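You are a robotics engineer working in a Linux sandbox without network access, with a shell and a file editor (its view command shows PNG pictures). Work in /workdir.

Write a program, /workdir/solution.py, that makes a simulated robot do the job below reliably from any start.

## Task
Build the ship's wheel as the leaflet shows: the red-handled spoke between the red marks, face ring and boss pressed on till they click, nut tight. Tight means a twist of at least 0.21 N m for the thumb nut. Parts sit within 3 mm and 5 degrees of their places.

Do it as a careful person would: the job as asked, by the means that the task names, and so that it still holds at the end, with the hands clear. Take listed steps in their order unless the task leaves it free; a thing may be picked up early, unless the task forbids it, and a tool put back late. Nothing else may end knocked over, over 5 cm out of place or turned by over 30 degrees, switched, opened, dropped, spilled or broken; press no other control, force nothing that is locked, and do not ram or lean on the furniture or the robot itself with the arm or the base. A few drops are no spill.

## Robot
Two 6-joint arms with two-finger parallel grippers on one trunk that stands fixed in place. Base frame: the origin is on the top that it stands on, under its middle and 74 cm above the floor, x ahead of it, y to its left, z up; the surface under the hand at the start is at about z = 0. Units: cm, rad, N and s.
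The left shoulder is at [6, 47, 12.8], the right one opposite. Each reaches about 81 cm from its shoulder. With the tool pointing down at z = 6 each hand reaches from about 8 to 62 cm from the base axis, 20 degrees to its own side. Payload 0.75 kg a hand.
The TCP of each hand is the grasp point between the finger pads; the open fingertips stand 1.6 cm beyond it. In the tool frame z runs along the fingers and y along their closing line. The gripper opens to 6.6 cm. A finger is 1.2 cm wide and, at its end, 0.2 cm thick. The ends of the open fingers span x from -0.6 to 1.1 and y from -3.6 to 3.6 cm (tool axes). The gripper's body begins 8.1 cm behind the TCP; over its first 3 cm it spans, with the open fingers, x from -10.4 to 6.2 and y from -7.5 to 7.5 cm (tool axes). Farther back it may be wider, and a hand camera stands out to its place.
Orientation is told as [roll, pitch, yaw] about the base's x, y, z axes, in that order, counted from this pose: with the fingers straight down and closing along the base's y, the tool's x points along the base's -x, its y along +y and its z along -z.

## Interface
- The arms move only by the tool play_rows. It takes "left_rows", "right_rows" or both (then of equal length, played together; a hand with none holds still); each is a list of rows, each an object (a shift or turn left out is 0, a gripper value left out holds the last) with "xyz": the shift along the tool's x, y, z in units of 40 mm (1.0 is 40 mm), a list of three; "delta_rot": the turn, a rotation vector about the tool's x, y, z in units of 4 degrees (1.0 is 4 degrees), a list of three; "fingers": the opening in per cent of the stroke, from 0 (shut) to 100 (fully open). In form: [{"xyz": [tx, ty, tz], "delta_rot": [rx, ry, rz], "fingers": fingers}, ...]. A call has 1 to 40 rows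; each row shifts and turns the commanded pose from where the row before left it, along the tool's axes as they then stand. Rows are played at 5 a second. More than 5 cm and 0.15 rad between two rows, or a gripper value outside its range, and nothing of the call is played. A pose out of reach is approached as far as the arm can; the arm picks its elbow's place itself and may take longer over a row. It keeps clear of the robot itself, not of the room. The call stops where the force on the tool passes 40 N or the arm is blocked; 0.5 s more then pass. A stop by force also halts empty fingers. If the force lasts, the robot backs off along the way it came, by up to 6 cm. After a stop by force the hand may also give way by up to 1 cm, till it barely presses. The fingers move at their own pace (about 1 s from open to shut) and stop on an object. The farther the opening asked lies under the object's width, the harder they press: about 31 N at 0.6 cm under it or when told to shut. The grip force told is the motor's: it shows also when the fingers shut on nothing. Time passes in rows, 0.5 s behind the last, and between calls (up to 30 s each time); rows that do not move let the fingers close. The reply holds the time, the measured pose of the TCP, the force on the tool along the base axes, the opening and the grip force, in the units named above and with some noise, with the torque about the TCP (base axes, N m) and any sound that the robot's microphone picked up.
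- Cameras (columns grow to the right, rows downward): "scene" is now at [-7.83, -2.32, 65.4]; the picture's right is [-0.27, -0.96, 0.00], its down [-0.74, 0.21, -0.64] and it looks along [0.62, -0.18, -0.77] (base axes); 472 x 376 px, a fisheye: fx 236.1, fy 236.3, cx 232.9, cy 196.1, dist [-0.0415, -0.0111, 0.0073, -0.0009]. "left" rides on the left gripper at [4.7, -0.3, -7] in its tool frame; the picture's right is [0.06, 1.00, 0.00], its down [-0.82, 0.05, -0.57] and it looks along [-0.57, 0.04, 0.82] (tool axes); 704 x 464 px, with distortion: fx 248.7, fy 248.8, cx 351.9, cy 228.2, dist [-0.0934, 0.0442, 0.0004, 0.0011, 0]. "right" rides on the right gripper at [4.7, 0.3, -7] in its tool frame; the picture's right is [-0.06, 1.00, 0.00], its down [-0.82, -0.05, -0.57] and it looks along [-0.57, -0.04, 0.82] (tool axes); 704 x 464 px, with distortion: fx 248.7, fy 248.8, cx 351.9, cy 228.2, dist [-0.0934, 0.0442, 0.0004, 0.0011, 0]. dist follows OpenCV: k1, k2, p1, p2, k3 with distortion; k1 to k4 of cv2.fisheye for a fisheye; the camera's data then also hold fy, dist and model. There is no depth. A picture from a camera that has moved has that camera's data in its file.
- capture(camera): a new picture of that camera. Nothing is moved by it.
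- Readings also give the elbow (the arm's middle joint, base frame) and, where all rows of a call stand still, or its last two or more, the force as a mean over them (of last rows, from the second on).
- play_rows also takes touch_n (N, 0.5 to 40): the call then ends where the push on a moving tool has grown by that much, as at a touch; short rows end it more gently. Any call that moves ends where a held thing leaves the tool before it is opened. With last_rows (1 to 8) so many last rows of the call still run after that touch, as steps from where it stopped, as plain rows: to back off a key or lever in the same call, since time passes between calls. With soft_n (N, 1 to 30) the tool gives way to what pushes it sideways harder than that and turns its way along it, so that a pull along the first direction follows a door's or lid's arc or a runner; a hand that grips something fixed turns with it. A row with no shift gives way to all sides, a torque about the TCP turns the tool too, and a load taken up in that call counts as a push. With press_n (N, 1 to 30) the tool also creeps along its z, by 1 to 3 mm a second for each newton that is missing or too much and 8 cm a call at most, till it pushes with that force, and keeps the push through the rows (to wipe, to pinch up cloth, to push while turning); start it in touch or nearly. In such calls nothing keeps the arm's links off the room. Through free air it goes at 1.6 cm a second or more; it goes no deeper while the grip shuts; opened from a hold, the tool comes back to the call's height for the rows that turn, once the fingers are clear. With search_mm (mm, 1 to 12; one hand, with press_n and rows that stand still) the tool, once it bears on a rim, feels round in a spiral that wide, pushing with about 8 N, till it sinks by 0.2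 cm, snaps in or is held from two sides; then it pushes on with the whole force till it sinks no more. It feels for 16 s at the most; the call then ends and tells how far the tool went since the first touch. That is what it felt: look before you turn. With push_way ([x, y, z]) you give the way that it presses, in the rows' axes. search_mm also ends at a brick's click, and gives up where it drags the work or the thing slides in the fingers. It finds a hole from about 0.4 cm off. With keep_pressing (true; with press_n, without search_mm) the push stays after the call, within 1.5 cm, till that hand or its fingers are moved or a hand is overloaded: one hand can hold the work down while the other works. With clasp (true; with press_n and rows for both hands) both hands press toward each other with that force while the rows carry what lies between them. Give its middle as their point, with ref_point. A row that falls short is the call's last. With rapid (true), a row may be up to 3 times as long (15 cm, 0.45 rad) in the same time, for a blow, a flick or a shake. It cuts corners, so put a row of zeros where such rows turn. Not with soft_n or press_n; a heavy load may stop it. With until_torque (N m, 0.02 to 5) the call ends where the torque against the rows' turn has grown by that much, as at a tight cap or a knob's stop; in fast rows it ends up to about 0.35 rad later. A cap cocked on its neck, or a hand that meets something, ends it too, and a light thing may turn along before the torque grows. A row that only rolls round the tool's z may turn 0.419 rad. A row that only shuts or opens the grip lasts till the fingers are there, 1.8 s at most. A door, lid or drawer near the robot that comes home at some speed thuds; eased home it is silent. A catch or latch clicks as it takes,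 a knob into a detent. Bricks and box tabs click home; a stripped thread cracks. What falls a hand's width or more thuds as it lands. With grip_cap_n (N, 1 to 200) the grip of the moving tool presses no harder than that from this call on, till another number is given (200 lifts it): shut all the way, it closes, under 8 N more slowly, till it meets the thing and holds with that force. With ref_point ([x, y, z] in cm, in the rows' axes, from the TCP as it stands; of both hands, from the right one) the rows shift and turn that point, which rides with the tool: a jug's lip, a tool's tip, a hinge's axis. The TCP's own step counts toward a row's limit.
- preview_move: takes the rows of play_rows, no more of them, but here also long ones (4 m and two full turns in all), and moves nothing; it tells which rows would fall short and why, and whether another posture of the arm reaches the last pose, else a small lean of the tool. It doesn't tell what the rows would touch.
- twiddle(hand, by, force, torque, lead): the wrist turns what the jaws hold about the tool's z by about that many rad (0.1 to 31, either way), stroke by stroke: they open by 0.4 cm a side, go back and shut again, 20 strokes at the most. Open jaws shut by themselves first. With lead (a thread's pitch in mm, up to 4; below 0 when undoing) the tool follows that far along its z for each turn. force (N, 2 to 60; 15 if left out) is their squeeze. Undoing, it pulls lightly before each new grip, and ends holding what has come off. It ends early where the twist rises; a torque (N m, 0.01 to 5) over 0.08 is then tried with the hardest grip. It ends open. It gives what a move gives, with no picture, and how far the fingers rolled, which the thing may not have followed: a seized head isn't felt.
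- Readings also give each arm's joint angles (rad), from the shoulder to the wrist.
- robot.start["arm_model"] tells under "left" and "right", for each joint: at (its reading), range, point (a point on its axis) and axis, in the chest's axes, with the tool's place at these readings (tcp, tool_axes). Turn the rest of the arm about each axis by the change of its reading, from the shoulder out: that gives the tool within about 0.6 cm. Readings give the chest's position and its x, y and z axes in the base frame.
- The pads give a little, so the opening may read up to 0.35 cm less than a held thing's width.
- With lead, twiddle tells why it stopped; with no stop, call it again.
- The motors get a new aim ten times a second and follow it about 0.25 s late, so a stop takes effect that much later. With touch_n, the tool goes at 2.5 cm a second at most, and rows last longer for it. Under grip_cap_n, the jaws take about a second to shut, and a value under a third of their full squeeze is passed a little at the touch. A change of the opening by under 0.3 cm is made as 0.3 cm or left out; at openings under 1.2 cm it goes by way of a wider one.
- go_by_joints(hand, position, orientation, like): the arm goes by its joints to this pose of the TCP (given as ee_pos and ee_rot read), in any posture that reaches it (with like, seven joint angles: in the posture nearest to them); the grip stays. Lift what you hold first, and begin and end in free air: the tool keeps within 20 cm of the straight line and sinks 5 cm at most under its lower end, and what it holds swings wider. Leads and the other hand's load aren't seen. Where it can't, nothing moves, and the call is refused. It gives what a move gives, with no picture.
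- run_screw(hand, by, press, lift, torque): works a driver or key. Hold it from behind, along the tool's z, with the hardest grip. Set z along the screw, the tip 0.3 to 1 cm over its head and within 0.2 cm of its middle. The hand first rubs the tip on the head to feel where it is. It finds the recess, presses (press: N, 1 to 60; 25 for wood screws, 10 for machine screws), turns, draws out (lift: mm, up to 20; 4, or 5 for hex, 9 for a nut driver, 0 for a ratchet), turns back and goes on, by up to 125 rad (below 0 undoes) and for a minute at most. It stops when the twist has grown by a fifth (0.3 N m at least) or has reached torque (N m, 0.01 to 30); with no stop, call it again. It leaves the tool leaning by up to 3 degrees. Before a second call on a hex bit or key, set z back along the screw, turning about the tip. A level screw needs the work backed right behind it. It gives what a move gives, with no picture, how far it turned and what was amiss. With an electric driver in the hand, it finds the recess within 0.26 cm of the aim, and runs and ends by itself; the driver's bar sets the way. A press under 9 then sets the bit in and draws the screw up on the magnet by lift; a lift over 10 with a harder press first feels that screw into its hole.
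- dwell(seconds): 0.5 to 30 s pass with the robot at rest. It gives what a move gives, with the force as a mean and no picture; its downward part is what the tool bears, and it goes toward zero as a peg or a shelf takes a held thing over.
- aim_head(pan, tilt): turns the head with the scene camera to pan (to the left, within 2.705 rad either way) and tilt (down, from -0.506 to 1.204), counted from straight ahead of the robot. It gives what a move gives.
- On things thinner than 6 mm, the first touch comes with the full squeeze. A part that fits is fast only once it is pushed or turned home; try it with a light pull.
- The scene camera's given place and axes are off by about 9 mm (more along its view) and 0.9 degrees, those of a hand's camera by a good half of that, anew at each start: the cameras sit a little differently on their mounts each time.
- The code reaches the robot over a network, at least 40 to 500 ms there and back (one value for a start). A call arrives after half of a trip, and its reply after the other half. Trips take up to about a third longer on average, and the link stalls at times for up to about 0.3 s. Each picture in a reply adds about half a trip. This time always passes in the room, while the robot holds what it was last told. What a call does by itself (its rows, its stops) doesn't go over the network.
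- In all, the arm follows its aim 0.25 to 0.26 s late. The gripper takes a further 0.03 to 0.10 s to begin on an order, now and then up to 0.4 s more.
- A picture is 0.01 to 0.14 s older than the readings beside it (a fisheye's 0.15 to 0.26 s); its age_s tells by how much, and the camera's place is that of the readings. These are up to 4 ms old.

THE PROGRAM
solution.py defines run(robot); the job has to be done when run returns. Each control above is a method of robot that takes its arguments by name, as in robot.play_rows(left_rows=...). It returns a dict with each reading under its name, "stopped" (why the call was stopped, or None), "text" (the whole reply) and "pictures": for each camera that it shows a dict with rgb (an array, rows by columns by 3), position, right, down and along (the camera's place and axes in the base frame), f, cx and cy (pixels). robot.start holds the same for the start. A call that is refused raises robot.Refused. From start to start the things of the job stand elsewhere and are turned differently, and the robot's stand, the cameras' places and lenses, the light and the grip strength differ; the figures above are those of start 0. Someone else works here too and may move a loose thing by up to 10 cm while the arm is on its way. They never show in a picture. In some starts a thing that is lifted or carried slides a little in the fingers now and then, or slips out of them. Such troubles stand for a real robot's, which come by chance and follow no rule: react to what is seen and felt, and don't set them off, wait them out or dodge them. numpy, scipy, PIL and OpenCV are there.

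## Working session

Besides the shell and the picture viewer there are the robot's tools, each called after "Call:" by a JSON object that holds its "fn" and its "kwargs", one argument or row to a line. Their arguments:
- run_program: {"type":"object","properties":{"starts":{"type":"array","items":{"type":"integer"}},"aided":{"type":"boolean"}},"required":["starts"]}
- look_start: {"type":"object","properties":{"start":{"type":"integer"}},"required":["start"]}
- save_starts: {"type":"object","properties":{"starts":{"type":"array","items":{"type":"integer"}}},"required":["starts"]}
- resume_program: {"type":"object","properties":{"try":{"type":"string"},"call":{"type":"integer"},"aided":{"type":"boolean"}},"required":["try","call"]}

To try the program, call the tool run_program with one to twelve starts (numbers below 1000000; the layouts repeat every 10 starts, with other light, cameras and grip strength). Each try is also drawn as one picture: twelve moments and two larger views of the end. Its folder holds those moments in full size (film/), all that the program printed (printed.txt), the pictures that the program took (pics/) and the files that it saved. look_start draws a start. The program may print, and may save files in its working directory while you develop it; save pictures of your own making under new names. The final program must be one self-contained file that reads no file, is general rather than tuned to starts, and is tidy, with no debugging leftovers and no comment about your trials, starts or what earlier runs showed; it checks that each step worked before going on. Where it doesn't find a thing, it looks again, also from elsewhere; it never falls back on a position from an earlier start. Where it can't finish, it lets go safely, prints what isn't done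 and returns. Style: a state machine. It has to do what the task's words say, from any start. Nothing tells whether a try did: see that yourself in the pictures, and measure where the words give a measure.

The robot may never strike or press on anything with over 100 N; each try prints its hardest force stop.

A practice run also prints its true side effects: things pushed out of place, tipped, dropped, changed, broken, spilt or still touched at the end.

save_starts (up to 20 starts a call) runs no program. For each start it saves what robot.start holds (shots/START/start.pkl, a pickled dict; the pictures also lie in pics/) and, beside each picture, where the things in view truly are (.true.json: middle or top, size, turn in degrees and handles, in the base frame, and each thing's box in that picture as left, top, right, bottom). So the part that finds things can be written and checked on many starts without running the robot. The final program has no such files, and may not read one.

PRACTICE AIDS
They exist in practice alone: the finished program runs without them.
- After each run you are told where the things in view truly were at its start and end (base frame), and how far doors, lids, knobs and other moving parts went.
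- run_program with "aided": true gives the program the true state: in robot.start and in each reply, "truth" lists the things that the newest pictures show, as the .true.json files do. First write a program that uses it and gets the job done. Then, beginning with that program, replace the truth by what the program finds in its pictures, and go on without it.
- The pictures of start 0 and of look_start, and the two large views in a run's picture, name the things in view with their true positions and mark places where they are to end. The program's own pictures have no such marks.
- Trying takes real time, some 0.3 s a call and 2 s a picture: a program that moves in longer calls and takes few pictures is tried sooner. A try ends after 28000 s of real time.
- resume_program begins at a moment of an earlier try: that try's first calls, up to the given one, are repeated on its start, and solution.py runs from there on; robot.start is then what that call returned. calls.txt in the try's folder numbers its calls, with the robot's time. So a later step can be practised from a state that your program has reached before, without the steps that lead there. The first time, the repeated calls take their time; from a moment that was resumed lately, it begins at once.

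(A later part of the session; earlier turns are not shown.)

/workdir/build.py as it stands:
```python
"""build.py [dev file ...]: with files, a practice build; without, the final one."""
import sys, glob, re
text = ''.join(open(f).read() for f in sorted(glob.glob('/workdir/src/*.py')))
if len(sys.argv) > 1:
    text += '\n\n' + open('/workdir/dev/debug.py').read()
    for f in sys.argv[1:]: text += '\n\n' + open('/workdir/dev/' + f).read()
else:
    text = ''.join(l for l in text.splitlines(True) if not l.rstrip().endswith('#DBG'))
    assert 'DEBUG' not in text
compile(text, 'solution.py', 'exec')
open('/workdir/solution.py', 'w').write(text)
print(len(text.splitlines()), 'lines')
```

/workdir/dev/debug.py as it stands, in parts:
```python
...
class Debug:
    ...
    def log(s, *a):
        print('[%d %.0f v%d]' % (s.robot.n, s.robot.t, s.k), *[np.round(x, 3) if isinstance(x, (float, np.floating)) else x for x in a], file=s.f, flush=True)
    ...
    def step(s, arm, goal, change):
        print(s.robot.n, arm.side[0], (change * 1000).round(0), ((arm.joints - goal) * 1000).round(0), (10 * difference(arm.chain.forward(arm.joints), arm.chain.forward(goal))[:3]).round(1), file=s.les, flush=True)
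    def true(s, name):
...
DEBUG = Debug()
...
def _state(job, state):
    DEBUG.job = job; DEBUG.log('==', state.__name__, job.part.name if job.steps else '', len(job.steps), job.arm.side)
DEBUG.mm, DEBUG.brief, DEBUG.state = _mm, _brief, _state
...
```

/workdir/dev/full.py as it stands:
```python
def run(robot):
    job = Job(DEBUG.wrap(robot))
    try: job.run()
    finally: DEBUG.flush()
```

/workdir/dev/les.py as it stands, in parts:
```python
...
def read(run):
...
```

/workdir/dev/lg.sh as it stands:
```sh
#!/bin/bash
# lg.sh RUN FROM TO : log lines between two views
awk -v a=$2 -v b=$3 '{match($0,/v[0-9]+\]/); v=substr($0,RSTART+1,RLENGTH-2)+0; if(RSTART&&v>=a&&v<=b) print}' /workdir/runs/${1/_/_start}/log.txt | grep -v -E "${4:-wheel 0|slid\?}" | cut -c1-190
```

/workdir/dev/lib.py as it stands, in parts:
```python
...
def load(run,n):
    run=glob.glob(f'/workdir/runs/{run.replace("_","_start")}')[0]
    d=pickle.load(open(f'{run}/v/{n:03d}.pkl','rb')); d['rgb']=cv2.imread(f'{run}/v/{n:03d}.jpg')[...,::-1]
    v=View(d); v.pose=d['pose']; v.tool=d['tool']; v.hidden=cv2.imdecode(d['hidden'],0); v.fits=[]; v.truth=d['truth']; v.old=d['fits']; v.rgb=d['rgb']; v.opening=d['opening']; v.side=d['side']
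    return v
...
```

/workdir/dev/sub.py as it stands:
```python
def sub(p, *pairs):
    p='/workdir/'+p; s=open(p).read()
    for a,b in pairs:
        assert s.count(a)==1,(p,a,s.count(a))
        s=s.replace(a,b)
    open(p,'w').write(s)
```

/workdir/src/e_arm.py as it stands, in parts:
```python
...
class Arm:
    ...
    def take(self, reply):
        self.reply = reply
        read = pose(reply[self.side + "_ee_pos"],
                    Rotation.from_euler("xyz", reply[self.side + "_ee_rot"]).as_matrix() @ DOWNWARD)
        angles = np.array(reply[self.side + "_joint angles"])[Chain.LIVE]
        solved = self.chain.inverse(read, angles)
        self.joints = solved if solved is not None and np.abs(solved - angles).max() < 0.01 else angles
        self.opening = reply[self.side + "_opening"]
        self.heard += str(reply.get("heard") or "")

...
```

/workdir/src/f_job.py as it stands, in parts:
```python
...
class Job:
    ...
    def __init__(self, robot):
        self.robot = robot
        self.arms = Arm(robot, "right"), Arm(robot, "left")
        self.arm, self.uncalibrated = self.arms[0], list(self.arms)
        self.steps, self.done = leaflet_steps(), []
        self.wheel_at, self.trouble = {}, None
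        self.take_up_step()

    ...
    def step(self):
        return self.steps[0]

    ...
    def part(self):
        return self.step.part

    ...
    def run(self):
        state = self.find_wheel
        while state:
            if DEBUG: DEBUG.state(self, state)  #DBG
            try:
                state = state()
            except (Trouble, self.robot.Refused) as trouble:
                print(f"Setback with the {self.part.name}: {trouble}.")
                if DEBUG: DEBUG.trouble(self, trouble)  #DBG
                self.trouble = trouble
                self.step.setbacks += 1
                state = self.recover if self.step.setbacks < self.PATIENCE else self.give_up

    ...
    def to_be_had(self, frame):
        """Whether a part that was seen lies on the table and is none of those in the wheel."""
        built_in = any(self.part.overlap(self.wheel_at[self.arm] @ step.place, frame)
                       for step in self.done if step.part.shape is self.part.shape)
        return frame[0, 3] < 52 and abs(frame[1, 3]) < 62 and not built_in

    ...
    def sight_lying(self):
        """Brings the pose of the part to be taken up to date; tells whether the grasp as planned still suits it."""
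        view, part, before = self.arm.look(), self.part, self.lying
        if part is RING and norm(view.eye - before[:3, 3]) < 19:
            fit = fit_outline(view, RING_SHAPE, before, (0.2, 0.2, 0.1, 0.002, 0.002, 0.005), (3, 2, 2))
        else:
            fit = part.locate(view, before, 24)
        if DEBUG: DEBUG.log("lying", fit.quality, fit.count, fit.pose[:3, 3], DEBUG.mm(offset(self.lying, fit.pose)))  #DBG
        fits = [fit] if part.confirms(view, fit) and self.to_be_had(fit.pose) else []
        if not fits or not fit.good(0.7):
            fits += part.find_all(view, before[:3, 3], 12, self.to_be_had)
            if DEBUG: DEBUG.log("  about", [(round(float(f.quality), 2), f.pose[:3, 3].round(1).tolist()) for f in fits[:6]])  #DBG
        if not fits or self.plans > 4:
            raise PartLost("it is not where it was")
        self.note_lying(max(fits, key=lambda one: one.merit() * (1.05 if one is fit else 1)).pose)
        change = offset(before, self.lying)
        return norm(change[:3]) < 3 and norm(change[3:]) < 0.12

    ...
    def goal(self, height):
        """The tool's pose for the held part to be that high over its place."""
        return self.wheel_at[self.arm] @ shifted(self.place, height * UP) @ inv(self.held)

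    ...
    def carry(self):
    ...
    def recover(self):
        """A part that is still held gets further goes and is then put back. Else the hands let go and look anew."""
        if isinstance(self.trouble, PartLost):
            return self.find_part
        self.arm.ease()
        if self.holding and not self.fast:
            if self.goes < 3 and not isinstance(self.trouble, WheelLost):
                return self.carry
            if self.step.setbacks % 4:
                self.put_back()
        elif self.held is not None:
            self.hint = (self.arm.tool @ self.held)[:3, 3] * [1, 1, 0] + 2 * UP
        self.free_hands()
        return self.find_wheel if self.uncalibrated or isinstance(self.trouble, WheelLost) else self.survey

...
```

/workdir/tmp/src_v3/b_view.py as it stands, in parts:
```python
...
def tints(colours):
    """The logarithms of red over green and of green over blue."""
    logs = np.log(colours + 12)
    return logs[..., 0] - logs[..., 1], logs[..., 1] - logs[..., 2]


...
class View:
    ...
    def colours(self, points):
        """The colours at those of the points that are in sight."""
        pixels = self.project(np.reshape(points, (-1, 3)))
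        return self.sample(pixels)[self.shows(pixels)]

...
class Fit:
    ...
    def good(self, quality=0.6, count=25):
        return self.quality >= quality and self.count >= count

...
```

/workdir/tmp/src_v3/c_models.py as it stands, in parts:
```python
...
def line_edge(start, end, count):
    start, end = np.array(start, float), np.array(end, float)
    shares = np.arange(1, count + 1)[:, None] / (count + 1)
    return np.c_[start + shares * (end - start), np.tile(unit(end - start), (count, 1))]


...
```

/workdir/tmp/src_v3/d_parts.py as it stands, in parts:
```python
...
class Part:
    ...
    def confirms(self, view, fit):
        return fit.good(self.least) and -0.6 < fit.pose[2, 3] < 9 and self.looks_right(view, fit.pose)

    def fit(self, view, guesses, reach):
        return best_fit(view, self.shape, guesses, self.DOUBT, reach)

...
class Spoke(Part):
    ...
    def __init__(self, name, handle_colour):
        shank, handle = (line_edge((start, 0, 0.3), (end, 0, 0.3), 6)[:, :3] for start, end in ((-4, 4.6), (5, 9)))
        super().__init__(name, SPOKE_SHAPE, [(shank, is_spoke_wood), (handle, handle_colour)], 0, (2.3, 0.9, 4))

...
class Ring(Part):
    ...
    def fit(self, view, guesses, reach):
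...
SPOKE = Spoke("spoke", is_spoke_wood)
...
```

View /workdir/tmp/m.png

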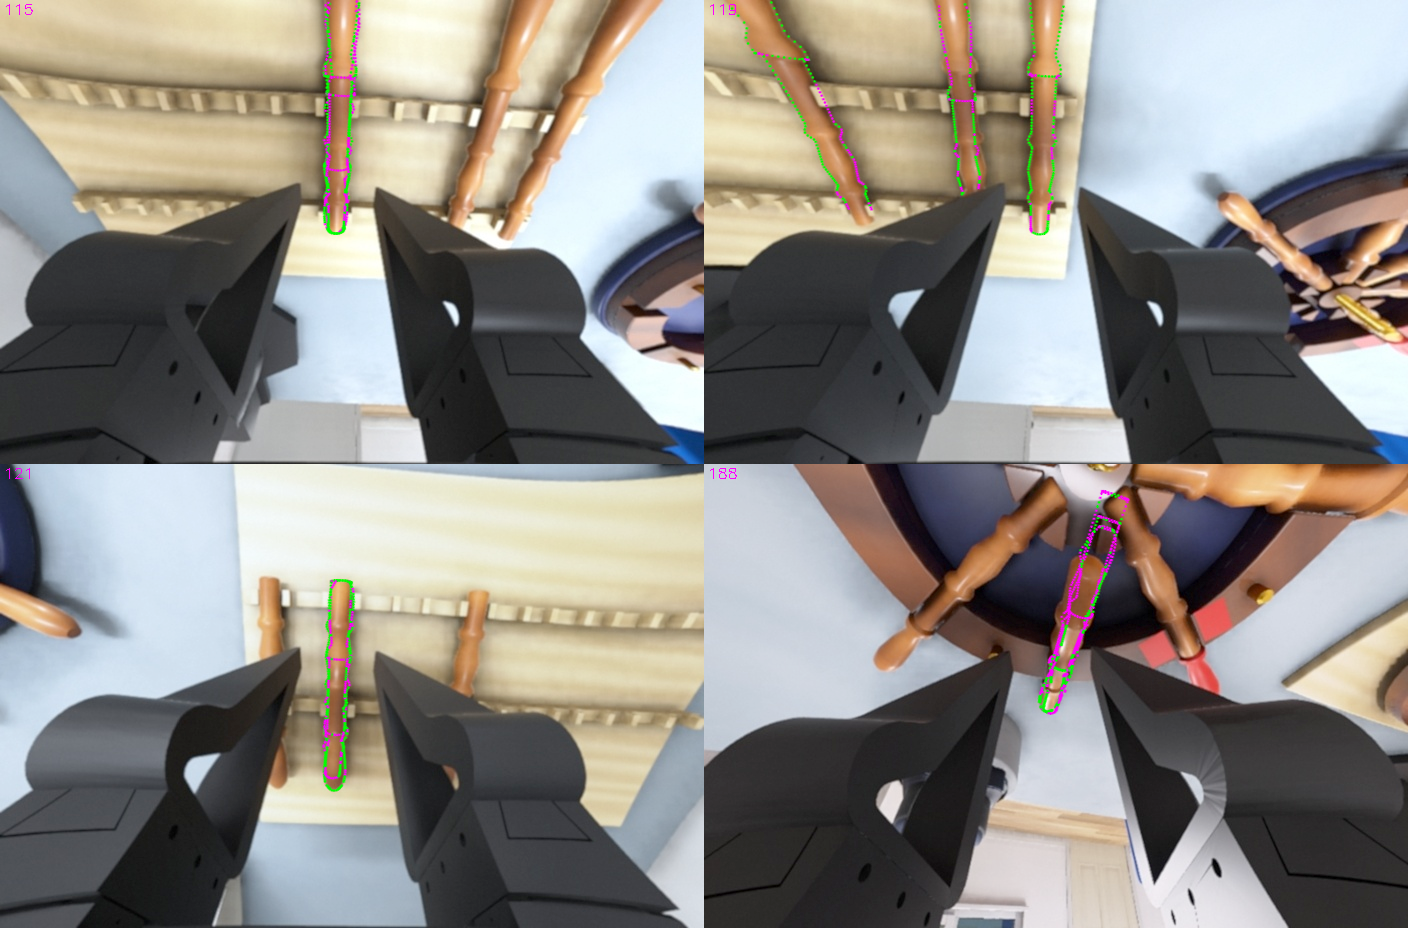

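```bash
cd /workdir && export OMP_NUM_THREADS=1 OPENBLAS_NUM_THREADS=1 && cat > tmp/c.py <<'E'
exec(open('/workdir/dev/lib.py').read())
for n in (115,117,119,129):
    v=load('023_20',n); fr=v.old[0][1]
    for y in (-.35,0,.35):
        out=[]
        for pts,test in SPOKE.probes:
            c=v.colours(carry(fr,pts+[0,y,0])); out+=[test(c).astype(int),np.array(tints(c)[0]).round(2)]
        print(n,y,*out)
E
python3 tmp/c.py; dev/lg.sh 023_20 176 200 'slid\?|wheel 0|held|  off|truth' | cut -c1-150
```

```text
115 -0.35 [0 1 0 1 1 1] [0.3  0.44 0.33 0.36 0.35 0.42] [0 0 1 1] [0.31 0.3  0.33 0.35]
115 0 [0 1 1 1 1 1] [0.26 0.42 0.38 0.38 0.4  0.41] [0 0 0] [0.31 0.27 0.14]
115 0.35 [1 1 1 1 1 1] [0.4  0.44 0.44 0.45 0.45 0.45] [1 1 1] [0.37 0.41 0.4 ]
117 -0.35 [1 1 1 1 1 1] [0.34 0.53 0.35 0.42 0.41 0.45] [1 1 1] [0.38 0.36 0.37]
117 0 [0 1 1 1 1 1] [0.27 0.52 0.4  0.43 0.45 0.45] [1 0 0] [0.37 0.31 0.14]
117 0.35 [1 1 1 1 1 1] [0.41 0.52 0.5  0.55 0.51 0.49] [1 1 1] [0.42 0.45 0.47]
119 -0.35 [0 1 1 1 1 1] [0.32 0.45 0.35 0.38 0.41 0.43] [0 1 1 1] [0.32 0.34 0.36 0.37]
119 0 [0 1 1 1 1 1] [0.24 0.45 0.41 0.44 0.44 0.45] [1 0 0 0] [0.37 0.31 0.14 0.32]
119 0.35 [1 1 1 1 1 1] [0.36 0.5  0.48 0.55 0.52 0.49] [1 1 1 1] [0.45 0.47 0.47 0.48]
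129 -0.35 [1 1 1 1 1 1] [0.33 0.43 0.34 0.4  0.4  0.41] [0 1 1] [0.32 0.33 0.36]
129 0 [0 1 1 1 1 1] [0.24 0.42 0.42 0.43 0.42 0.44] [1 0 0] [0.36 0.3  0.11]
129 0.35 [1 1 1 1 1 1] [0.34 0.49 0.49 0.54 0.48 0.49] [1 1 1] [0.42 0.43 0.46]
[957 1234 v176] !! TROUBLE it can't be lined up
[958 1234 v176] == recover spoke 5 left
[966 1243 v176] == survey spoke 5 left
[974 1255 v177] in place? red-handled spoke 0.79 238 [ 0.8  0.3 -1.9 -0.   1.1  0.1] T[-3.7, -6.9, 2.6] 152/90
[974 1255 v177] in place? spoke 0.743 175 [-0.9 -0.6  5.2 -0.   2.9  0.5] T[2.3, -7.6, 2.6] -163/90
[974 1255 v177] in place? spoke 0.768 237 [ 0.  -0.7  3.2  0.   2.8  0.6] T[7.0, -3.8, 2.6] -118/90
[974 1255 v177] in place? spoke 0.755 237 [-0.8 -0.9  3.   0.   2.9  0.3] T[7.6, 2.2, 2.6] -73/90
[974 1255 v177] in place? spoke 0.784 97 [-1.9  0.9  6.4 -0.  -1.4 -0.8] T[3.7, 7.0, 2.6] -28/90
[974 1255 v177] in place? spoke 0.739 238 [-1.1 -0.6 -0.9  0.   1.9 -0. ] T[-2.1, 7.5, 2.6] 16/90
[974 1255 v177] in place? spoke 0.871 209 [ 1.6  0.3 -2.8 -0.  -0.5 -0.3] T[-7.0, 3.8, 2.6] 61/90
[974 1255 v177] in place? spoke 0.52 179 [ 0.1  0.2  1.5  0.  -0.7 -0.8] 
[979 1263 v178] in place? spoke 0.804 235 [ 0.4  0.3  1.5 -0.   1.7 -0.2] T[2.3, -7.6, 2.6] -163/90
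[979 1263 v178] in place? spoke 0.897 175 [ 0.2 -0.1 -2.9  0.  -0.4  0.2] T[3.7, 7.0, 2.6] -28/90
[979 1263 v178] in place? spoke 0.44 166 [-1.4  0.3  2.8  0.  -1.2 -0.6] 
[979 1263 v178] == find_part spoke 5 left
[985 1273 v179] found []
[991 1281 v180] found []
[997 1292 v181] found []
[1003 1306 v182] found []
[1009 1315 v183] found []
[1015 1325 v184] found []
[1021 1337 v185] found []
[1027 1345 v186] found []
[1033 1360 v187] found [(0.65, [14.9, -1.8, 2.2]), (0.55, [15.0, -2.2, 3.4])]
[1033 1360 v187] == plan_grasp spoke 5 right
[1033 1360 v187] grasp right 0.901 [-0.132 -0.07  -0.989] 0.0
[1033 1360 v187] == approach spoke 5 right
[1042 1399 v188] lying 0.312 170 [14.97  -2.021  2.813] [ 0.2 -2.1  6.5  0.  -0.3 -0.1]
[1042 1399 v188]   about []
[1042 1399 v188] !! TROUBLE it is not where it was
[1043 1399 v188] == recover spoke 5 right
[1043 1399 v188] == find_part spoke 5 right
[1058 1432 v189] found [(0.62, [15.3, -3.4, 0.9]), (0.56, [16.4, -2.6, 3.5])]
[1058 1432 v189] == plan_grasp spoke 5 left
[1058 1432 v189] grasp left 0.259 [-0. -0. -1.] 0.0
[1058 1432 v189] == approach spoke 5 left
[1065 1444 v190] lying 0.396 217 [15.296 -2.811  0.039] [-0.9 -5.5 -8.5  0.  24.   0. ]
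[1065 1444 v190]   about []
[1065 1444 v190] !! TROUBLE it is not where it was
[1066 1444 v190] == recover spoke 5 left
[1066 1444 v190] == find_part spoke 5 left
[1075 1463 v191] found [(0.58, [10.4, -4.1, 1.0]), (0.61, [14.7, -2.9, 3.3])]
[1075 1463 v191] == plan_grasp spoke 5 left
[1075 1463 v191] !! TROUBLE it is out of reach
[1076 1463 v191] == recover spoke 5 left
[1076 1463 v191] == find_part spoke 5 left
[1082 1473 v192] found [(0.62, [15.3, -3.0, 1.4]), (0.62, [14.7, -2.8, 3.6])]
[1082 1473 v192] == plan_grasp spoke 5 left
[1082 1473 v192] grasp left 3.299 [ 0.271  0.08  -0.959] 0.437
[1082 1473 v192] == approach spoke 5 left
[1089 1490 v193] lying 0.653 196 [14.652 -2.812  3.579] [-0.5  0.4  0.   0.  -1.  -0.1]
[1089 1490 v193]   about []
[1089 1490 v193] !! TROUBLE it is not where it was
[1090 1490 v193] == recover spoke 5 left
[1090 1490 v193] == find_part spoke 5 left
[1098 1513 v194] found [(0.57, [10.5, -4.2, 0.4])]
[1098 1513 v194] == plan_grasp spoke 5 left
[1098 1513 v194] !! TROUBLE it is out of reach
[1099 1513 v194] == recover spoke 5 left
[1099 1513 v194] == find_part spoke 5 left
[1105 1524 v195] found [(0.55, [16.2, -2.7, 1.8]), (0.65, [14.7, -3.0, 2.4])]
[1105 1524 v195] == plan_grasp spoke 5 left
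[1105 1524 v195] grasp left 3.524 [ 0.086  0.029 -0.996] 0.39
[1105 1524 v195] == approach spoke 5 left
[1112 1536 v196] lying 0.463 229 [15.264 -2.665  3.614] [10.2  1.5  8.5  0.   3.  -0.2]
[1112 1536 v196]   about []
[1112 1536 v196] !! TROUBLE it is not where it was
[1113 1536 v196] == recover spoke 5 left
[1113 1536 v196] == find_part spoke 5 left
[1122 1555 v197] found [(0.58, [10.3, -4.2, 1.0]), (0.62, [15.3, -3.2, 1.0]), (0.62, [16.4, -2.5, 3.8])]
[1122 1555 v197] == plan_grasp spoke 5 left
[1126 1567 v197] grasp right 3.084 [-0.294 -0.069 -0.953] 0.007
[1126 1567 v197] == approach spoke 5 right
[1133 1576 v198] lying 0.461 228 [16.159 -2.572 -0.125] [  56.     2.5  -10.6   -1.     0.  -178.9]
[1133 1576 v198]   about [(0.92, [15.4, -2.4, 4.1])]
[1133 1576 v198] == plan_grasp spoke 5 right
[1133 1576 v198] grasp right 2.067 [-0.014 -0.006 -1.   ] 0.435
[1133 1576 v198] == approach spoke 5 right
[1142 1589 v199] lying 0.951 205 [15.309 -2.467  4.157] [ 0.3  0.4  0.7 -0.   1.1  0. ]
[1142 1589 v199] == grip spoke 5 right
[1150 1598 v199] gripped 1.26 [-0.9  0.   0.2 -0.  -0.   0.1]
[1152 1600 v199] == carry spoke 5 right
[1160 1610 v199] == line_up spoke 5 right
```

```bash
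cd /workdir && grep -n "TROUBLE" runs/023_start33/log.txt runs/023_start28/log.txt | cut -c1-120; grep -B14 -A12 "TROUBLE" runs/023_start33/log.txt | grep -v -E "slid\?|truth" | cut -c1-150;  grep -B16 -A3 "TROUBLE" runs/023_start28/log.txt | grep -v -E "slid\?|truth|wheel 0" | cut -c1-150
```

```text
runs/023_start33/log.txt:296:[524 663 v78] !! TROUBLE it isn't seen in its place
runs/023_start28/log.txt:516:[1011 1316 v142] !! TROUBLE it has caught on something
[511 650 v75]   off [ 2.2  0.6 18.   0.4 -0.1 -0.1] T[-7.9, -0.6, 4.4] 93/92
[514 653 v76] held 0.795 132 [ 3.1 -0.   2.9 -0.  -1.6  0.1]
[514 653 v76] wheel 0.695 223 [-0.  -0.5 -0.6 -0.1  0.   0. ] T[24.2, 0.2, 3.1] 138/0
[514 653 v76]   off [ 0.8 -0.3 15.8 -0.1  0.1 -0.1] T[-7.9, -0.4, 4.2] 93/91
[514 653 v76] == lower spoke 5 left
[518 657 v77] held 0.763 135 [ 3.   0.1  2.6 -0.  -2.3 -0.2]
[518 657 v77] wheel 0.656 247 [ 0.1  0.1  0.1  0.   0.1 -0.1] T[24.2, 0.2, 3.1] 138/0
[518 657 v77]   off [ 0.3 -0.  -0.7 -0.6 -0.5 -0.3] T[-7.9, -0.4, 2.6] 93/90
[518 657 v77] == release spoke 5 left
[523 663 v77] == check spoke 5 left
[524 663 v78] wheel 0.773 370 [-0.2  0.1  0.5 -0.  -0.2  0.2] T[24.2, 0.2, 3.1] 138/0
[524 663 v78] in place? spoke 0.435 177 [ 0.5 -0.7  3.   0.   0.5  0.5] T[-7.9, -0.4, 2.6] 93/90
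[524 663 v78] !! TROUBLE it isn't seen in its place
[525 663 v78] == recover spoke 5 left
[532 670 v78] == survey spoke 5 left
[540 678 v79] wheel 0.824 626 [ 0.6 -0.9 -0.6  0.2 -0.1  0. ] T[24.2, 0.2, 3.1] 138/0
[540 678 v79] in place? red-handled spoke 0.816 239 [ 1.  -0.1 -1.5  0.   1.1 -0.2] T[-5.2, -5.9, 2.6] 138/90
[540 678 v79] in place? spoke 0.891 238 [ 1.7 -0.2 -1.5 -0.   1.2  0.1] T[0.5, -7.9, 2.6] -176/90
[540 678 v79] in place? spoke 0.825 206 [-0.6 -0.8  2.1  0.   2.1 -0.3] T[5.9, -5.2, 2.6] -132/90
[540 678 v79] in place? spoke 0.738 237 [-1.7 -0.9  3.6  0.   3.  -0.1] T[7.9, 0.4, 2.6] -87/90
[540 678 v79] in place? spoke 0.765 226 [-1.5  0.5  1.2 -0.   2.3 -0.3] T[5.2, 5.9, 2.6] -42/90
[540 678 v79] in place? spoke 0.832 238 [-0.8  0.6 -0.2  0.   1.7  0. ] T[-0.5, 7.8, 2.6] 3/90
[540 678 v79] in place? spoke 0.833 239 [-0.4  0.6 -0.6  0.   1.4 -0.2] T[-5.9, 5.2, 2.6] 48/90
[540 678 v79] in place? spoke 0.75 184 [ 1.1  0.3 -1.8  0.   0.2 -0.9] T[-7.9, -0.4, 2.6] 93/90
[999 1305 v138] held 0.977 43 [-2.4  0.2  3.2  0.1 -0.   0.2]
[999 1305 v138]   off [ 1.5 -0.5 11.1 -0.1 -0.1  0. ] T[0.2, 0.2, 7.3] -118/0
[1002 1308 v139] held 0.953 43 [-2.3  0.3  3.2  0.1 -0.   0.2]
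[1002 1308 v139]   off [ 1.1 -0.6 14.9 -0.1  0.1  0. ] T[0.2, 0.2, 7.7] -118/0
[1005 1310 v140] held 1.0 43 [-2.4  0.2  3.2  0.1 -0.   0.2]
[1005 1310 v140]   off [ 0.7 -0.6 12.5 -0.  -0.   0. ] T[0.2, 0.1, 7.4] -118/0
[1005 1310 v140] == lower boss 1 right
[1009 1314 v141] held 0.977 43 [-2.3  0.2  3.2  0.1 -0.   0.2]
[1009 1314 v141]   off [ 3.2 -0.5  7.1  0.  -0.6  0. ] T[0.3, 0.4, 6.9] -116/8
[1011 1316 v142] held 0.953 43 [-2.3  0.2  3.2  0.1 -0.   0.2]
[1011 1316 v142]   off [ 3.5 -0.3  6.9  0.  -0.7  0. ] T[0.3, 0.4, 6.9] -116/9
[1011 1316 v142] !! TROUBLE it has caught on something
[1012 1316 v142] == recover boss 1 right
[1013 1318 v142] == carry boss 1 right
```

```bash
cd /workdir && export OMP_NUM_THREADS=1 OPENBLAS_NUM_THREADS=1 && python3 - <<'E'
exec(open('/workdir/dev/sub.py').read())
sub('src/e_arm.py',
('''        self.joints = solved if solved is not None and np.abs(solved - angles).max() < 0.01 else angles
''','''        self.joints = angles if solved is None else solved
'''))
sub('src/d_parts.py',
('''        shank, handle = (line_edge((start, 0, 0.3), (end, 0, 0.3), 6)[:, :3] for start, end in ((-4, 4.6), (5, 9)))
''','''        shank, handle = (line_edge((start, 0, 0.2), (end, 0, 0.2), 9)[:, :3] + np.outer([-0.3, 0, 0.3] * 3, (0, 1, 0))
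                         for start, end in ((-4, 4.6), (5, 9)))
'''))
sub('src/f_job.py',
('''        fits = [fit] if part.confirms(view, fit) and self.to_be_had(fit.pose) else []
''','''        unmoved = fit.good(0.7) and norm((fit.pose - before)[:3, 3]) < 1.2
        fits = [fit] if (unmoved or part.confirms(view, fit)) and self.to_be_had(fit.pose) else []
'''),
('''                self.trouble = trouble
''','''                self.trouble, self.failed = trouble, state
'''),
('''        self.wheel_at, self.trouble = {}, None
''','''        self.wheel_at, self.trouble, self.failed = {}, None, None
'''),
('''            if self.step.setbacks % 4:
''','''            if self.failed != self.recover:
'''))
E
python3 build.py full.py; cat dev/bench_find.py | head -30; cat > dev/st.py <<'E'
"""st.py RUN...: setbacks, rounds of lining up, step errors"""
import sys,glob,re,numpy as np
np.set_printoptions(precision=1,suppress=True,linewidth=200)
for pat in sys.argv[1:]:
  for d in sorted(glob.glob(f'/workdir/runs/{pat}*')):
    L=open(d+'/log.txt').read().splitlines(); rounds=[]; state=''; tr=[]; part=''
    for l in L:
        m=re.match(r'\[\d+ (\d+) v(\d+)\] (.*)',l)
        if not m: continue
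        if m[3].startswith('== '):
            state=m[3].split()[1]; part=m[3].split()[2] if len(m[3].split())>2 else ''
            if state=='line_up': rounds.append(-1)
        if state=='line_up' and m[3].startswith('  off'): rounds[-1]+=1
        if 'TROUBLE' in l: tr.append(f'v{m[2]} {part}/{state}: {m[3][11:50]}')
    print(d[-11:].split('/')[-1], 'rounds',''.join(map(lambda r:'%x'%max(r,0),rounds)), L[-1][:30]); [print('     ',t) for t in tr]
E
python3 dev/st.py 023
```

```text
1747 lines
exec(open('/workdir/dev/lib.py').read())
import sys
for run in sys.argv[1:]:
    far=logged(run,'found','spoke'); red=logged(run,'found','red-handled'); close=logged(run,'lying','spoke')
    for n in far+close[::3]:
        v=load(run,n); part=RED_SPOKE if n in red or n in logged(run,'lying','red-handled') else SPOKE
        T=true_spokes(v); mid=v.eye+v.pose[:3,:3]@[0,-.28,1]*(v.eye[2]-2)/-(v.pose[:3,:3]@[0,-.28,1])[2]
        built=[f for _,f in T if f[2,3]>2.5]
        t0=time.time(); fits=part.find_all(v,mid,20 if n in far else 12,lambda f:not any(part.overlap(b,f) for b in built)); dt=time.time()-t0
        out=[]
        for f in fits:
            c=carry(f.pose,(2.6,0,0)); nm,t=min(T,key=lambda t:norm(carry(t[1],(2.6,0,0))[:2]-c[:2])); o=offset(t,f.pose)
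            ok=norm(o[:2])<2 and abs(o[5])<.2 and (('red' in nm)==(part is RED_SPOKE))
            out.append(('%d/%d z%+.1f t%d'%(100*f.quality,f.count,o[2],np.degrees(tilt(f.pose))) if ok else 'BAD %d/%d %s'%(100*f.quality,f.count,o.round(1))))
        print(run,n,'far' if n in far else 'close','%.1fs'%dt,len(T)-len(built),' | '.join(out),flush=True)
023_start20 rounds aaa1aa94235aaa22252 [1596 2188 v260] == finish bos
      v28 red-handled/line_up: it can't be lined up
      v39 red-handled/line_up: it can't be lined up
      v50 red-handled/line_up: it can't be lined up
      v70 spoke/line_up: it can't be lined up
      v115 spoke/approach: it is not where it was
      v117 spoke/approach: it is not where it was
      v119 spoke/approach: it is not where it was
      v129 spoke/approach: it is not where it was
      v141 spoke/approach: it is not where it was
      v154 spoke/line_up: it can't be lined up
      v165 spoke/line_up: it can't be lined up
      v176 spoke/line_up: it can't be lined up
      v188 spoke/approach: it is not where it was
      v190 spoke/approach: it is not where it was
      v191 spoke/plan_grasp: it is out of reach
      v193 spoke/approach: it is not where it was
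      v194 spoke/plan_grasp: it is out of reach
      v196 spoke/approach: it is not where it was
023_start28 rounds 6222232532243 [1045 1352 v148] == finish bos
      v142 boss/lower: it has caught on something
023_start33 rounds 225112333433 [986 1248 v140] == finish boss
      v78 spoke/check: it isn't seen in its place
```

```bash
cd /workdir && export OMP_NUM_THREADS=1 OPENBLAS_NUM_THREADS=1 && python3 - <<'E'
exec(open('/workdir/dev/sub.py').read())
sub('dev/debug.py',('''[:3]).round(1), file=s.les, flush=True)''','''[:3]).round(1), '|', *goal.round(3), s.job.arm.opening, s.now, file=s.les, flush=True)'''),
("DEBUG.job = job;","DEBUG.job = job; DEBUG.now = state.__name__;"))
E
python3 build.py full.py
```

```text
1747 lines
```

Call:
{"fn": "run_program", "kwargs": {
  "starts": [20,34,35,36,37,32],
  "aided": true
}}

```text
start 20: the program ran to its end; ended at 1719 s after 1390 calls; force stops 0; side effects: none; picture: runs/024_start20/film.png
truly, at the start (base frame, cm): wheel back middle [21.1, -0.9, 3.1], turned 152.0 degrees; red handled spoke middle [30.1, 30.9, 2.3], turned -87.0 degrees; spoke middle [30.3, 27.1, 2.3], turned -87.0 degrees; spoke middle [30.5, 23.3, 2.3], turned -87.0 degrees; spoke middle [29.2, 49.8, 2.3], turned -87.0 degrees; spoke middle [29.4, 46.0, 2.3], turned -87.0 degrees; spoke middle [29.5, 42.3, 2.3], turned -87.0 degrees; spoke middle [29.7, 38.5, 2.3], turned -87.0 degrees; spoke middle [29.9, 34.7, 2.3], turned -87.0 degrees; hub plate middle [28.6, -31.7, 1.4], turned -88.0 degrees; face ring middle [27.1, -30.9, 2.2], turned 16.0 degrees; thumb nut middle [33.8, -47.0, 1.4], turned -88.0 degrees; red boss middle [24.9, -49.0, 1.8], turned 179.0 degrees; leaflet middle [55.0, -2.3, 13.3], turned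 -91.0 degrees; wheel parts board middle [28.8, -35.7, 0.8], turned -88.0 degrees; wheel parts board middle [29.3, 36.6, 1.3], turned -87.0 degrees
truly, at the end (base frame, cm): wheel back middle [21.0, -1.5, 3.1], turned 151.0 degrees; red handled spoke middle [17.1, -8.5, 2.6], turned 151.0 degrees; spoke middle [14.0, 2.4, 2.6], turned 61.0 degrees; spoke middle [13.4, -3.7, 2.6], turned 106.0 degrees; spoke middle [28.6, 0.7, 2.6], turned -74.0 degrees; spoke middle [28.0, -5.3, 2.6], turned -118.0 degrees; spoke middle [23.2, -9.1, 2.6], turned -164.0 degrees; spoke middle [24.8, 5.5, 2.6], turned -29.0 degrees; spoke middle [18.8, 6.0, 2.6], turned 16.0 degrees; hub plate middle [21.0, -1.5, 3.9], turned -86.0 degrees; face ring middle [21.0, -1.5, 4.0], turned -29.0 degrees; thumb nut middle [21.0, -1.5, 4.8], turned -114.0 degrees; red boss middle [21.0, -1.5, 6.3], turned -149.0 degrees; wheel parts board middle [28.8, -35.7, 0.8], turned -88.0 degrees; wheel parts board middle [29.4, 35.7, 1.3], turned -87.0 degrees; leaflet middle [55.0, -2.3, 13.3], turned -91.0 degrees
truly, parts that move: left small pail handle turns from 0 (shut) to 266 (open) degrees: -0 at the start, -0 to -0 on the way, -0 at the end
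Setback with the red-handled spoke: it can't be lined up.
Setback with the red-handled spoke: it can't be lined up.
Setback with the red-handled spoke: it can't be lined up.
Setback with the spoke: it can't be lined up.
Setback with the spoke: it can't be lined up.
Setback with the spoke: it can't be lined up.
Setback with the boss: it has caught on something.
The wheel is built.

start 34: the program ran to its end; ended at 1129 s after 1009 calls; force stops 0; side effects: none; picture: runs/024_start34/film.png
truly, at the start (base frame, cm): wheel back middle [25.2, 8.2, 3.1], turned 86.0 degrees; red handled spoke middle [30.3, 31.1, 2.3], turned -90.0 degrees; spoke middle [30.3, 27.3, 2.3], turned -90.0 degrees; spoke middle [30.3, 23.5, 2.3], turned -90.0 degrees; spoke middle [30.4, 50.1, 2.3], turned -90.0 degrees; spoke middle [30.4, 46.3, 2.3], turned -90.0 degrees; spoke middle [30.4, 42.5, 2.3], turned -90.0 degrees; spoke middle [30.3, 38.7, 2.3], turned -90.0 degrees; spoke middle [30.3, 34.9, 2.3], turned -90.0 degrees; hub plate middle [32.1, -21.4, 1.4], turned -82.0 degrees; face ring middle [32.1, -21.4, 2.2], turned -82.0 degrees; thumb nut middle [39.6, -38.9, 1.4], turned 140.0 degrees; red boss middle [32.0, -38.7, 1.8], turned 98.0 degrees; wheel parts board middle [32.7, -25.3, 0.8], turned -82.0 degrees; wheel parts board middle [29.8, 36.9, 1.3], turned -90.0 degrees; leaflet middle [60.3, 5.8, 13.3], turned -93.0 degrees
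truly, at the end (base frame, cm): wheel back middle [25.2, 8.1, 3.1], turned 86.0 degrees; red handled spoke middle [17.3, 8.6, 2.6], turned 86.0 degrees; spoke middle [20.0, 13.9, 2.6], turned 41.0 degrees; spoke middle [25.7, 15.9, 2.6], turned -4.0 degrees; spoke middle [24.6, 0.1, 2.6], turned 176.0 degrees; spoke middle [30.3, 2.0, 2.6], turned -139.0 degrees; spoke middle [33.0, 7.5, 2.6], turned -94.0 degrees; spoke middle [19.2, 2.9, 2.6], turned 131.0 degrees; spoke middle [31.2, 13.2, 2.6], turned -49.0 degrees; hub plate middle [25.1, 8.1, 3.9], turned -86.0 degrees; face ring middle [25.2, 8.1, 4.0], turned -94.0 degrees; thumb nut middle [25.2, 8.1, 4.8], turned 107.0 degrees; red boss middle [25.2, 8.1, 6.3], turned 126.0 degrees; wheel parts board middle [29.8, 35.9, 1.3], turned -90.0 degrees; wheel parts board middle [32.8, -25.3, 0.8], turned -81.0 degrees
The wheel is built.

start 35: the program ran to its end; ended at 1294 s after 995 calls; force stops 0; side effects: none; picture: runs/024_start35/film.png
truly, at the start (base frame, cm): wheel back middle [29.9, -0.3, 3.1], turned 161.0 degrees; red handled spoke middle [35.7, 29.1, 2.3], turned -98.0 degrees; spoke middle [35.2, 25.3, 2.3], turned -98.0 degrees; spoke middle [34.7, 21.5, 2.3], turned -98.0 degrees; spoke middle [38.2, 47.9, 2.3], turned -98.0 degrees; spoke middle [37.7, 44.1, 2.3], turned -98.0 degrees; spoke middle [37.2, 40.4, 2.3], turned -98.0 degrees; spoke middle [36.7, 36.6, 2.3], turned -98.0 degrees; spoke middle [36.2, 32.8, 2.3], turned -98.0 degrees; hub plate middle [41.1, -17.8, 1.2], turned 7.0 degrees; face ring middle [28.1, -32.5, 2.2], turned -178.0 degrees; thumb nut middle [34.6, -45.0, 1.4], turned -86.0 degrees; red boss middle [25.6, -45.6, 1.8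], turned -86.0 degrees; wheel parts board middle [35.9, 34.9, 1.3], turned -98.0 degrees; leaflet middle [61.0, 1.5, 13.3], turned -90.0 degrees; wheel parts board middle [29.4, -33.8, 0.8], turned -86.0 degrees
truly, at the end (base frame, cm): wheel back middle [29.9, -0.3, 3.1], turned 161.0 degrees; red handled spoke middle [27.3, -7.7, 2.6], turned 161.0 degrees; spoke middle [22.4, 2.2, 2.6], turned 71.0 degrees; spoke middle [32.4, 7.2, 2.6], turned -19.0 degrees; spoke middle [22.7, -3.8, 2.6], turned 116.0 degrees; spoke middle [37.2, -2.8, 2.6], turned -109.0 degrees; spoke middle [33.3, -7.4, 2.6], turned -154.0 degrees; spoke middle [36.8, 3.2, 2.6], turned -64.0 degrees; spoke middle [26.3, 6.8, 2.6], turned 26.0 degrees; hub plate middle [29.9, -0.3, 3.9], turned -13.0 degrees; face ring middle [29.9, -0.3, 4.0], turned 161.0 degrees; thumb nut middle [29.9, -0.3, 4.8], turned -106.0 degrees; red boss middle [29.9, -0.3, 6.3], turned -73.0 degrees; wheel parts board middle [29.4, -33.8, 0.8], turned -86.0 degrees; wheel parts board middle [35.9, 34.9, 1.3], turned -98.0 degrees
truly, parts that move: left small pail handle turns from 0 (shut) to 266 (open) degrees: -0 at the start, -0 to -0 on the way, -0 at the end
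The wheel is built.

start 36: the program ran to its end; ended at 1232 s after 1080 calls; force stops 0; side effects: none; picture: runs/024_start36/film.png
truly, at the start (base frame, cm): wheel back middle [34.9, 1.8, 3.1], turned 157.0 degrees; red handled spoke middle [32.9, 30.3, 2.3], turned -89.0 degrees; spoke middle [32.9, 26.5, 2.3], turned -89.0 degrees; spoke middle [33.0, 22.7, 2.3], turned -89.0 degrees; spoke middle [32.7, 49.3, 2.3], turned -89.0 degrees; spoke middle [32.7, 45.5, 2.3], turned -89.0 degrees; spoke middle [32.8, 41.7, 2.3], turned -89.0 degrees; spoke middle [32.8, 37.9, 2.3], turned -89.0 degrees; spoke middle [32.9, 34.1, 2.3], turned -89.0 degrees; hub plate middle [31.0, -31.2, 1.4], turned -94.0 degrees; face ring middle [29.9, -28.4, 2.2], turned 170.0 degrees; thumb nut middle [34.5, -46.9, 1.4], turned -94.0 degrees; red boss middle [25.5, -46.3, 1.8], turned -94.0 degrees; wheel parts board middle [30.8, -35.1, 0.8], turned -94.0 degrees; wheel parts board middle [32.3, 36.1, 1.3], turned -89.0 degrees; leaflet middle [59.5, -1.5, 13.3], turned -90.0 degrees
truly, at the end (base frame, cm): wheel back middle [34.6, 1.1, 3.1], turned 157.0 degrees; red handled spoke middle [31.6, -6.1, 2.6], turned 157.0 degrees; spoke middle [31.7, 8.4, 2.6], turned 22.0 degrees; spoke middle [27.3, -1.8, 2.6], turned 112.0 degrees; spoke middle [37.6, -6.2, 2.6], turned -157.0 degrees; spoke middle [41.9, -1.9, 2.6], turned -112.0 degrees; spoke middle [41.9, 4.1, 2.6], turned -68.0 degrees; spoke middle [37.7, 8.2, 2.6], turned -23.0 degrees; spoke middle [27.4, 4.2, 2.6], turned 66.0 degrees; hub plate middle [34.5, 1.1, 3.9], turned -87.0 degrees; face ring middle [34.6, 1.1, 4.0], turned 67.0 degrees; thumb nut middle [34.6, 1.1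, 4.8], turned -103.0 degrees; red boss middle [34.6, 1.1, 6.3], turned -87.0 degrees; wheel parts board middle [30.8, -35.1, 0.8], turned -94.0 degrees; wheel parts board middle [32.3, 35.0, 1.3], turned -89.0 degrees
truly, parts that move: left small pail handle turns from 0 (shut) to 266 (open) degrees: -0 at the start, -0 to -0 on the way, -0 at the end
Setback with the red-handled spoke: it has caught on something.
Setback with the face ring: a move was stopped: stopped (right hand): the held thing left the tool; the commanded pose is now the measured one.
The wheel is built.

start 37: the program ran to its end; ended at 1134 s after 946 calls; force stops 0; side effects: none; picture: runs/024_start37/film.png
truly, at the start (base frame, cm): wheel back middle [26.4, 1.5, 3.1], turned -19.0 degrees; red handled spoke middle [27.7, 32.4, 2.3], turned -98.0 degrees; spoke middle [27.2, 28.6, 2.3], turned -98.0 degrees; spoke middle [26.6, 24.9, 2.3], turned -98.0 degrees; spoke middle [30.4, 51.2, 2.3], turned -98.0 degrees; spoke middle [29.9, 47.4, 2.3], turned -98.0 degrees; spoke middle [29.3, 43.7, 2.3], turned -98.0 degrees; spoke middle [28.8, 39.9, 2.3], turned -98.0 degrees; spoke middle [28.3, 36.1, 2.3], turned -98.0 degrees; hub plate middle [23.7, -44.7, 1.4], turned 66.0 degrees; face ring middle [34.3, -27.2, 2.2], turned -87.0 degrees; thumb nut middle [39.7, -42.4, 1.4], turned -87.0 degrees; red boss middle [32.1, -41.2, 1.8], turned -132.0 degrees; wheel parts board middle [34.6, -31.2, 0.8], turned -87.0 degrees; leaflet middle [60.1, 1.2, 13.3], turned -91.0 degrees; wheel parts board middle [28.0, 38.2, 1.3], turned -98.0 degrees
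truly, at the end (base frame, cm): wheel back middle [26.2, 0.9, 3.1], turned -19.0 degrees; red handled spoke middle [28.7, 8.2, 2.6], turned -19.0 degrees; spoke middle [33.8, -1.6, 2.6], turned -108.0 degrees; spoke middle [33.3, 4.4, 2.6], turned -63.0 degrees; spoke middle [19.2, -2.6, 2.6], turned 116.0 degrees; spoke middle [23.7, -6.6, 2.6], turned 161.0 degrees; spoke middle [22.8, 7.9, 2.6], turned 26.0 degrees; spoke middle [18.9, 3.3, 2.6], turned 71.0 degrees; spoke middle [29.8, -6.2, 2.6], turned -153.0 degrees; hub plate middle [26.2, 0.8, 3.9], turned 78.0 degrees; face ring middle [26.2, 0.9, 4.0], turned -18.0 degrees; thumb nut middle [26.2, 0.9, 4.8], turned -132.0 degrees; red boss middle [26.2, 0.9, 6.3], turned -121.0 degrees; wheel parts board middle [27.9, 37.7, 1.3], turned -98.0 degrees; wheel parts board middle [34.6, -31.2, 0.8], turned -87.0 degrees
truly, parts that move: left small pail handle turns from 0 (shut) to 266 (open) degrees: -0 at the start, -0 to -0 on the way, -0 at the end
The wheel is built.

start 32: the program ran to its end; ended at 1079 s after 964 calls; force stops 0; side effects: none; picture: runs/024_start32/film.png
truly, at the start (base frame, cm): wheel back middle [29.7, 1.7, 3.1], turned -31.0 degrees; red handled spoke middle [35.9, 30.9, 2.3], turned -93.0 degrees; spoke middle [35.7, 27.1, 2.3], turned -93.0 degrees; spoke middle [35.5, 23.3, 2.3], turned -93.0 degrees; spoke middle [36.9, 49.9, 2.3], turned -93.0 degrees; spoke middle [36.7, 46.1, 2.3], turned -93.0 degrees; spoke middle [36.5, 42.3, 2.3], turned -93.0 degrees; spoke middle [36.3, 38.5, 2.3], turned -93.0 degrees; spoke middle [36.1, 34.7, 2.3], turned -93.0 degrees; hub plate middle [29.5, -29.3, 1.4], turned -76.0 degrees; face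 ring middle [29.5, -29.3, 2.2], turned -76.0 degrees; thumb nut middle [37.7, -43.3, 1.4], turned -76.0 degrees; red boss middle [29.0, -45.5, 1.8], turned -76.0 degrees; leaflet middle [60.4, 3.5, 13.3], turned -91.0 degrees; wheel parts board middle [35.6, 36.7, 1.3], turned -93.0 degrees; wheel parts board middle [30.5, -33.2, 0.8], turned -76.0 degrees
truly, at the end (base frame, cm): wheel back middle [29.4, 1.9, 3.1], turned -31.0 degrees; red handled spoke middle [33.5, 8.6, 2.6], turned -31.0 degrees; spoke middle [31.4, -5.8, 2.6], turned -165.0 degrees; spoke middle [36.1, -2.2, 2.6], turned -121.0 degrees; spoke middle [37.0, 3.8, 2.6], turned -76.0 degrees; spoke middle [27.5, 9.5, 2.6], turned 14.0 degrees; spoke middle [22.6, 5.9, 2.6], turned 59.0 degrees; spoke middle [21.7, -0.1, 2.6], turned 104.0 degrees; spoke middle [25.3, -4.9, 2.6], turned 149.0 degrees; hub plate middle [29.4, 1.9, 3.9], turned -77.0 degrees; face ring middle [29.4, 1.9, 4.0], turned -121.0 degrees; thumb nut middle [29.4, 1.9, 4.8], turned -99.0 degrees; red boss middle [29.4, 1.9, 6.3], turned -46.0 degrees; wheel parts board middle [30.5, -33.2, 0.8], turned -76.0 degrees; wheel parts board middle [35.6, 36.7, 1.3], turned -93.0 degrees
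truly, parts that move: left small pail handle turns from 0 (shut) to 266 (open) degrees: -0 at the start, -0 to -0 on the way, -0 at the end
Setback with the red-handled spoke: it isn't seen in its place.
Setback with the spoke: it is not where it was.
The wheel is built.
```

```bash
cd /workdir; python3 dev/st.py 024; dev/lg.sh 024_20 18 22 'slid\?|wheel 0|held' | cut -c1-150; awk '$1>=123 && $1<=135' runs/024_start20/lessons.txt | cut -c1-170; sed -n 125,130p runs/024_start20/mycalls.txt | cut -c1-220
```

```text
024_start20 rounds aaa19922aaa98332353 [1383 1709 v239] == finish bos
      v28 red-handled/line_up: it can't be lined up
      v39 red-handled/line_up: it can't be lined up
      v50 red-handled/line_up: it can't be lined up
      v114 spoke/line_up: it can't be lined up
      v125 spoke/line_up: it can't be lined up
      v136 spoke/line_up: it can't be lined up
      v233 boss/lower: it has caught on something
024_start32 rounds 443115332123 [957 1070 v132] == finish boss
      v23 red-handled/check: it isn't seen in its place
      v74 spoke/approach: it is not where it was
024_start34 rounds 436861417343 [1002 1120 v156] == finish bos
024_start35 rounds a54325371131 [988 1284 v145] == finish boss
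024_start36 rounds 8414265662132 [1073 1223 v159] == finish bos
      v28 red-handled/lower: it has caught on something
      v108 face/carry: a move was stopped: stopped (right hand
024_start37 rounds 618141244222 [939 1124 v137] == finish boss
[122 180 v18]   off [-0.2 -0.2 49.7 -0.3  1.2  0.2] T[-3.7, -7.0, 7.5] 152/90
[126 184 v19]   off [ 2.3  0.3 13.  -0.   0.3  0.2] T[-3.8, -7.2, 3.9] 152/89
[129 187 v20]   off [ 2.4 -0.4 14.4 -0.1 -0.  -0.2] T[-3.9, -7.2, 4.1] 152/89
[132 190 v21]   off [ 2.5  0.7 14.4  0.1  0.3 -0.2] T[-3.8, -7.2, 4.1] 152/89
[135 193 v22]   off [ 2.6  1.3 15.   0.   0.1 -0.1] T[-3.8, -7.3, 4.2] 152/89
123 l [ -2.   1.  53.   5. -64.  -5.] [-2.  0. 18.  1. -8. -4.] [ 0.5  2.8 -5.4] | 1.343 0.737 0.944 -0.001 1.459 -0.686 1.26 line_up
124 l [  0.   1.  35.   4. -56.  -0.] [-1.  0. -1. -1.  1.  2.] [0.6 0.1 0.3] | 1.341 0.738 0.997 0.004 1.395 -0.691 1.26 line_up
125 l [ -1.   5.  48.   5. -62.  -6.] [ 0.  1.  1. -1. -1.  4.] [-0.   0.3 -0.9] | 1.339 0.743 1.043 0.009 1.334 -0.695 1.26 line_up
127 l [ -4. -15.  15.   3.  -3.  -8.] [ -3. -10.  13.   0.  -3.  -3.] [1.  2.3 1.6] | 1.342 0.757 1.028 0.006 1.338 -0.688 1.26 line_up
128 l [-1. -5.  2.  3. -1. -6.] [ 1. -0.  3.  2. -1. -2.] [-0.9  0.4 -0.7] | 1.339 0.742 1.043 0.009 1.334 -0.697 1.26 line_up
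130 l [-3. -9.  9. -2.  0.  1.] [ -4. -12.  12.  -1.  -2.  -5.] [1.9 2.5 2.7] | 1.342 0.752 1.032 0.01 1.337 -0.697 1.26 line_up
131 l [ 1.  2. -4. -1.  2.  6.] [ 1.  4. -6. -6.  4. -2.] [ 0.7 -0.3 -0.3] | 1.34 0.742 1.04 0.008 1.337 -0.696 1.26 line_up
133 l [ -4. -14.  18.   5.  -5.  -1.] [ -2. -12.  13.   5.  -5.  -5.] [0.  1.5 2.4] | 1.344 0.759 1.019 0.002 1.346 -0.694 1.26 line_up
134 l [-2. -3.  4.  1.  0.  4.] [-1.  3. -5.  1.  2. -6.] [ 0.7 -0.5  0. ] | 1.34 0.745 1.037 0.007 1.34 -0.695 1.26 line_up
125 184.2 go_by_joints {'hand': 'left'} [18.31, -5.98, 4.4] F [-0.8, -2.3, 2.6] M [0.21, 0.03, 0.04] 1.26 31.2 
126 184.2 capture {'camera': 'left'} 
127 186.2 go_by_joints {'hand': 'left'} [18.35, -6.0, 4.31] F [0.6, -0.7, -2.1] M [0.13, 0.08, 0.03] 1.26 31.9 
128 187.2 go_by_joints {'hand': 'left'} [18.24, -5.98, 4.48] F [3.6, -13.3, -0.3] M [0.07, -0.01, 0.0] 1.26 31.0 
129 187.2 capture {'camera': 'left'} 
130 189.1 go_by_joints {'hand': 'left'} [18.34, -5.96, 4.58] F [-0.7, 4.1, -3.0] M [-0.25, 0.01, 0.02] 1.26 30.5 
```

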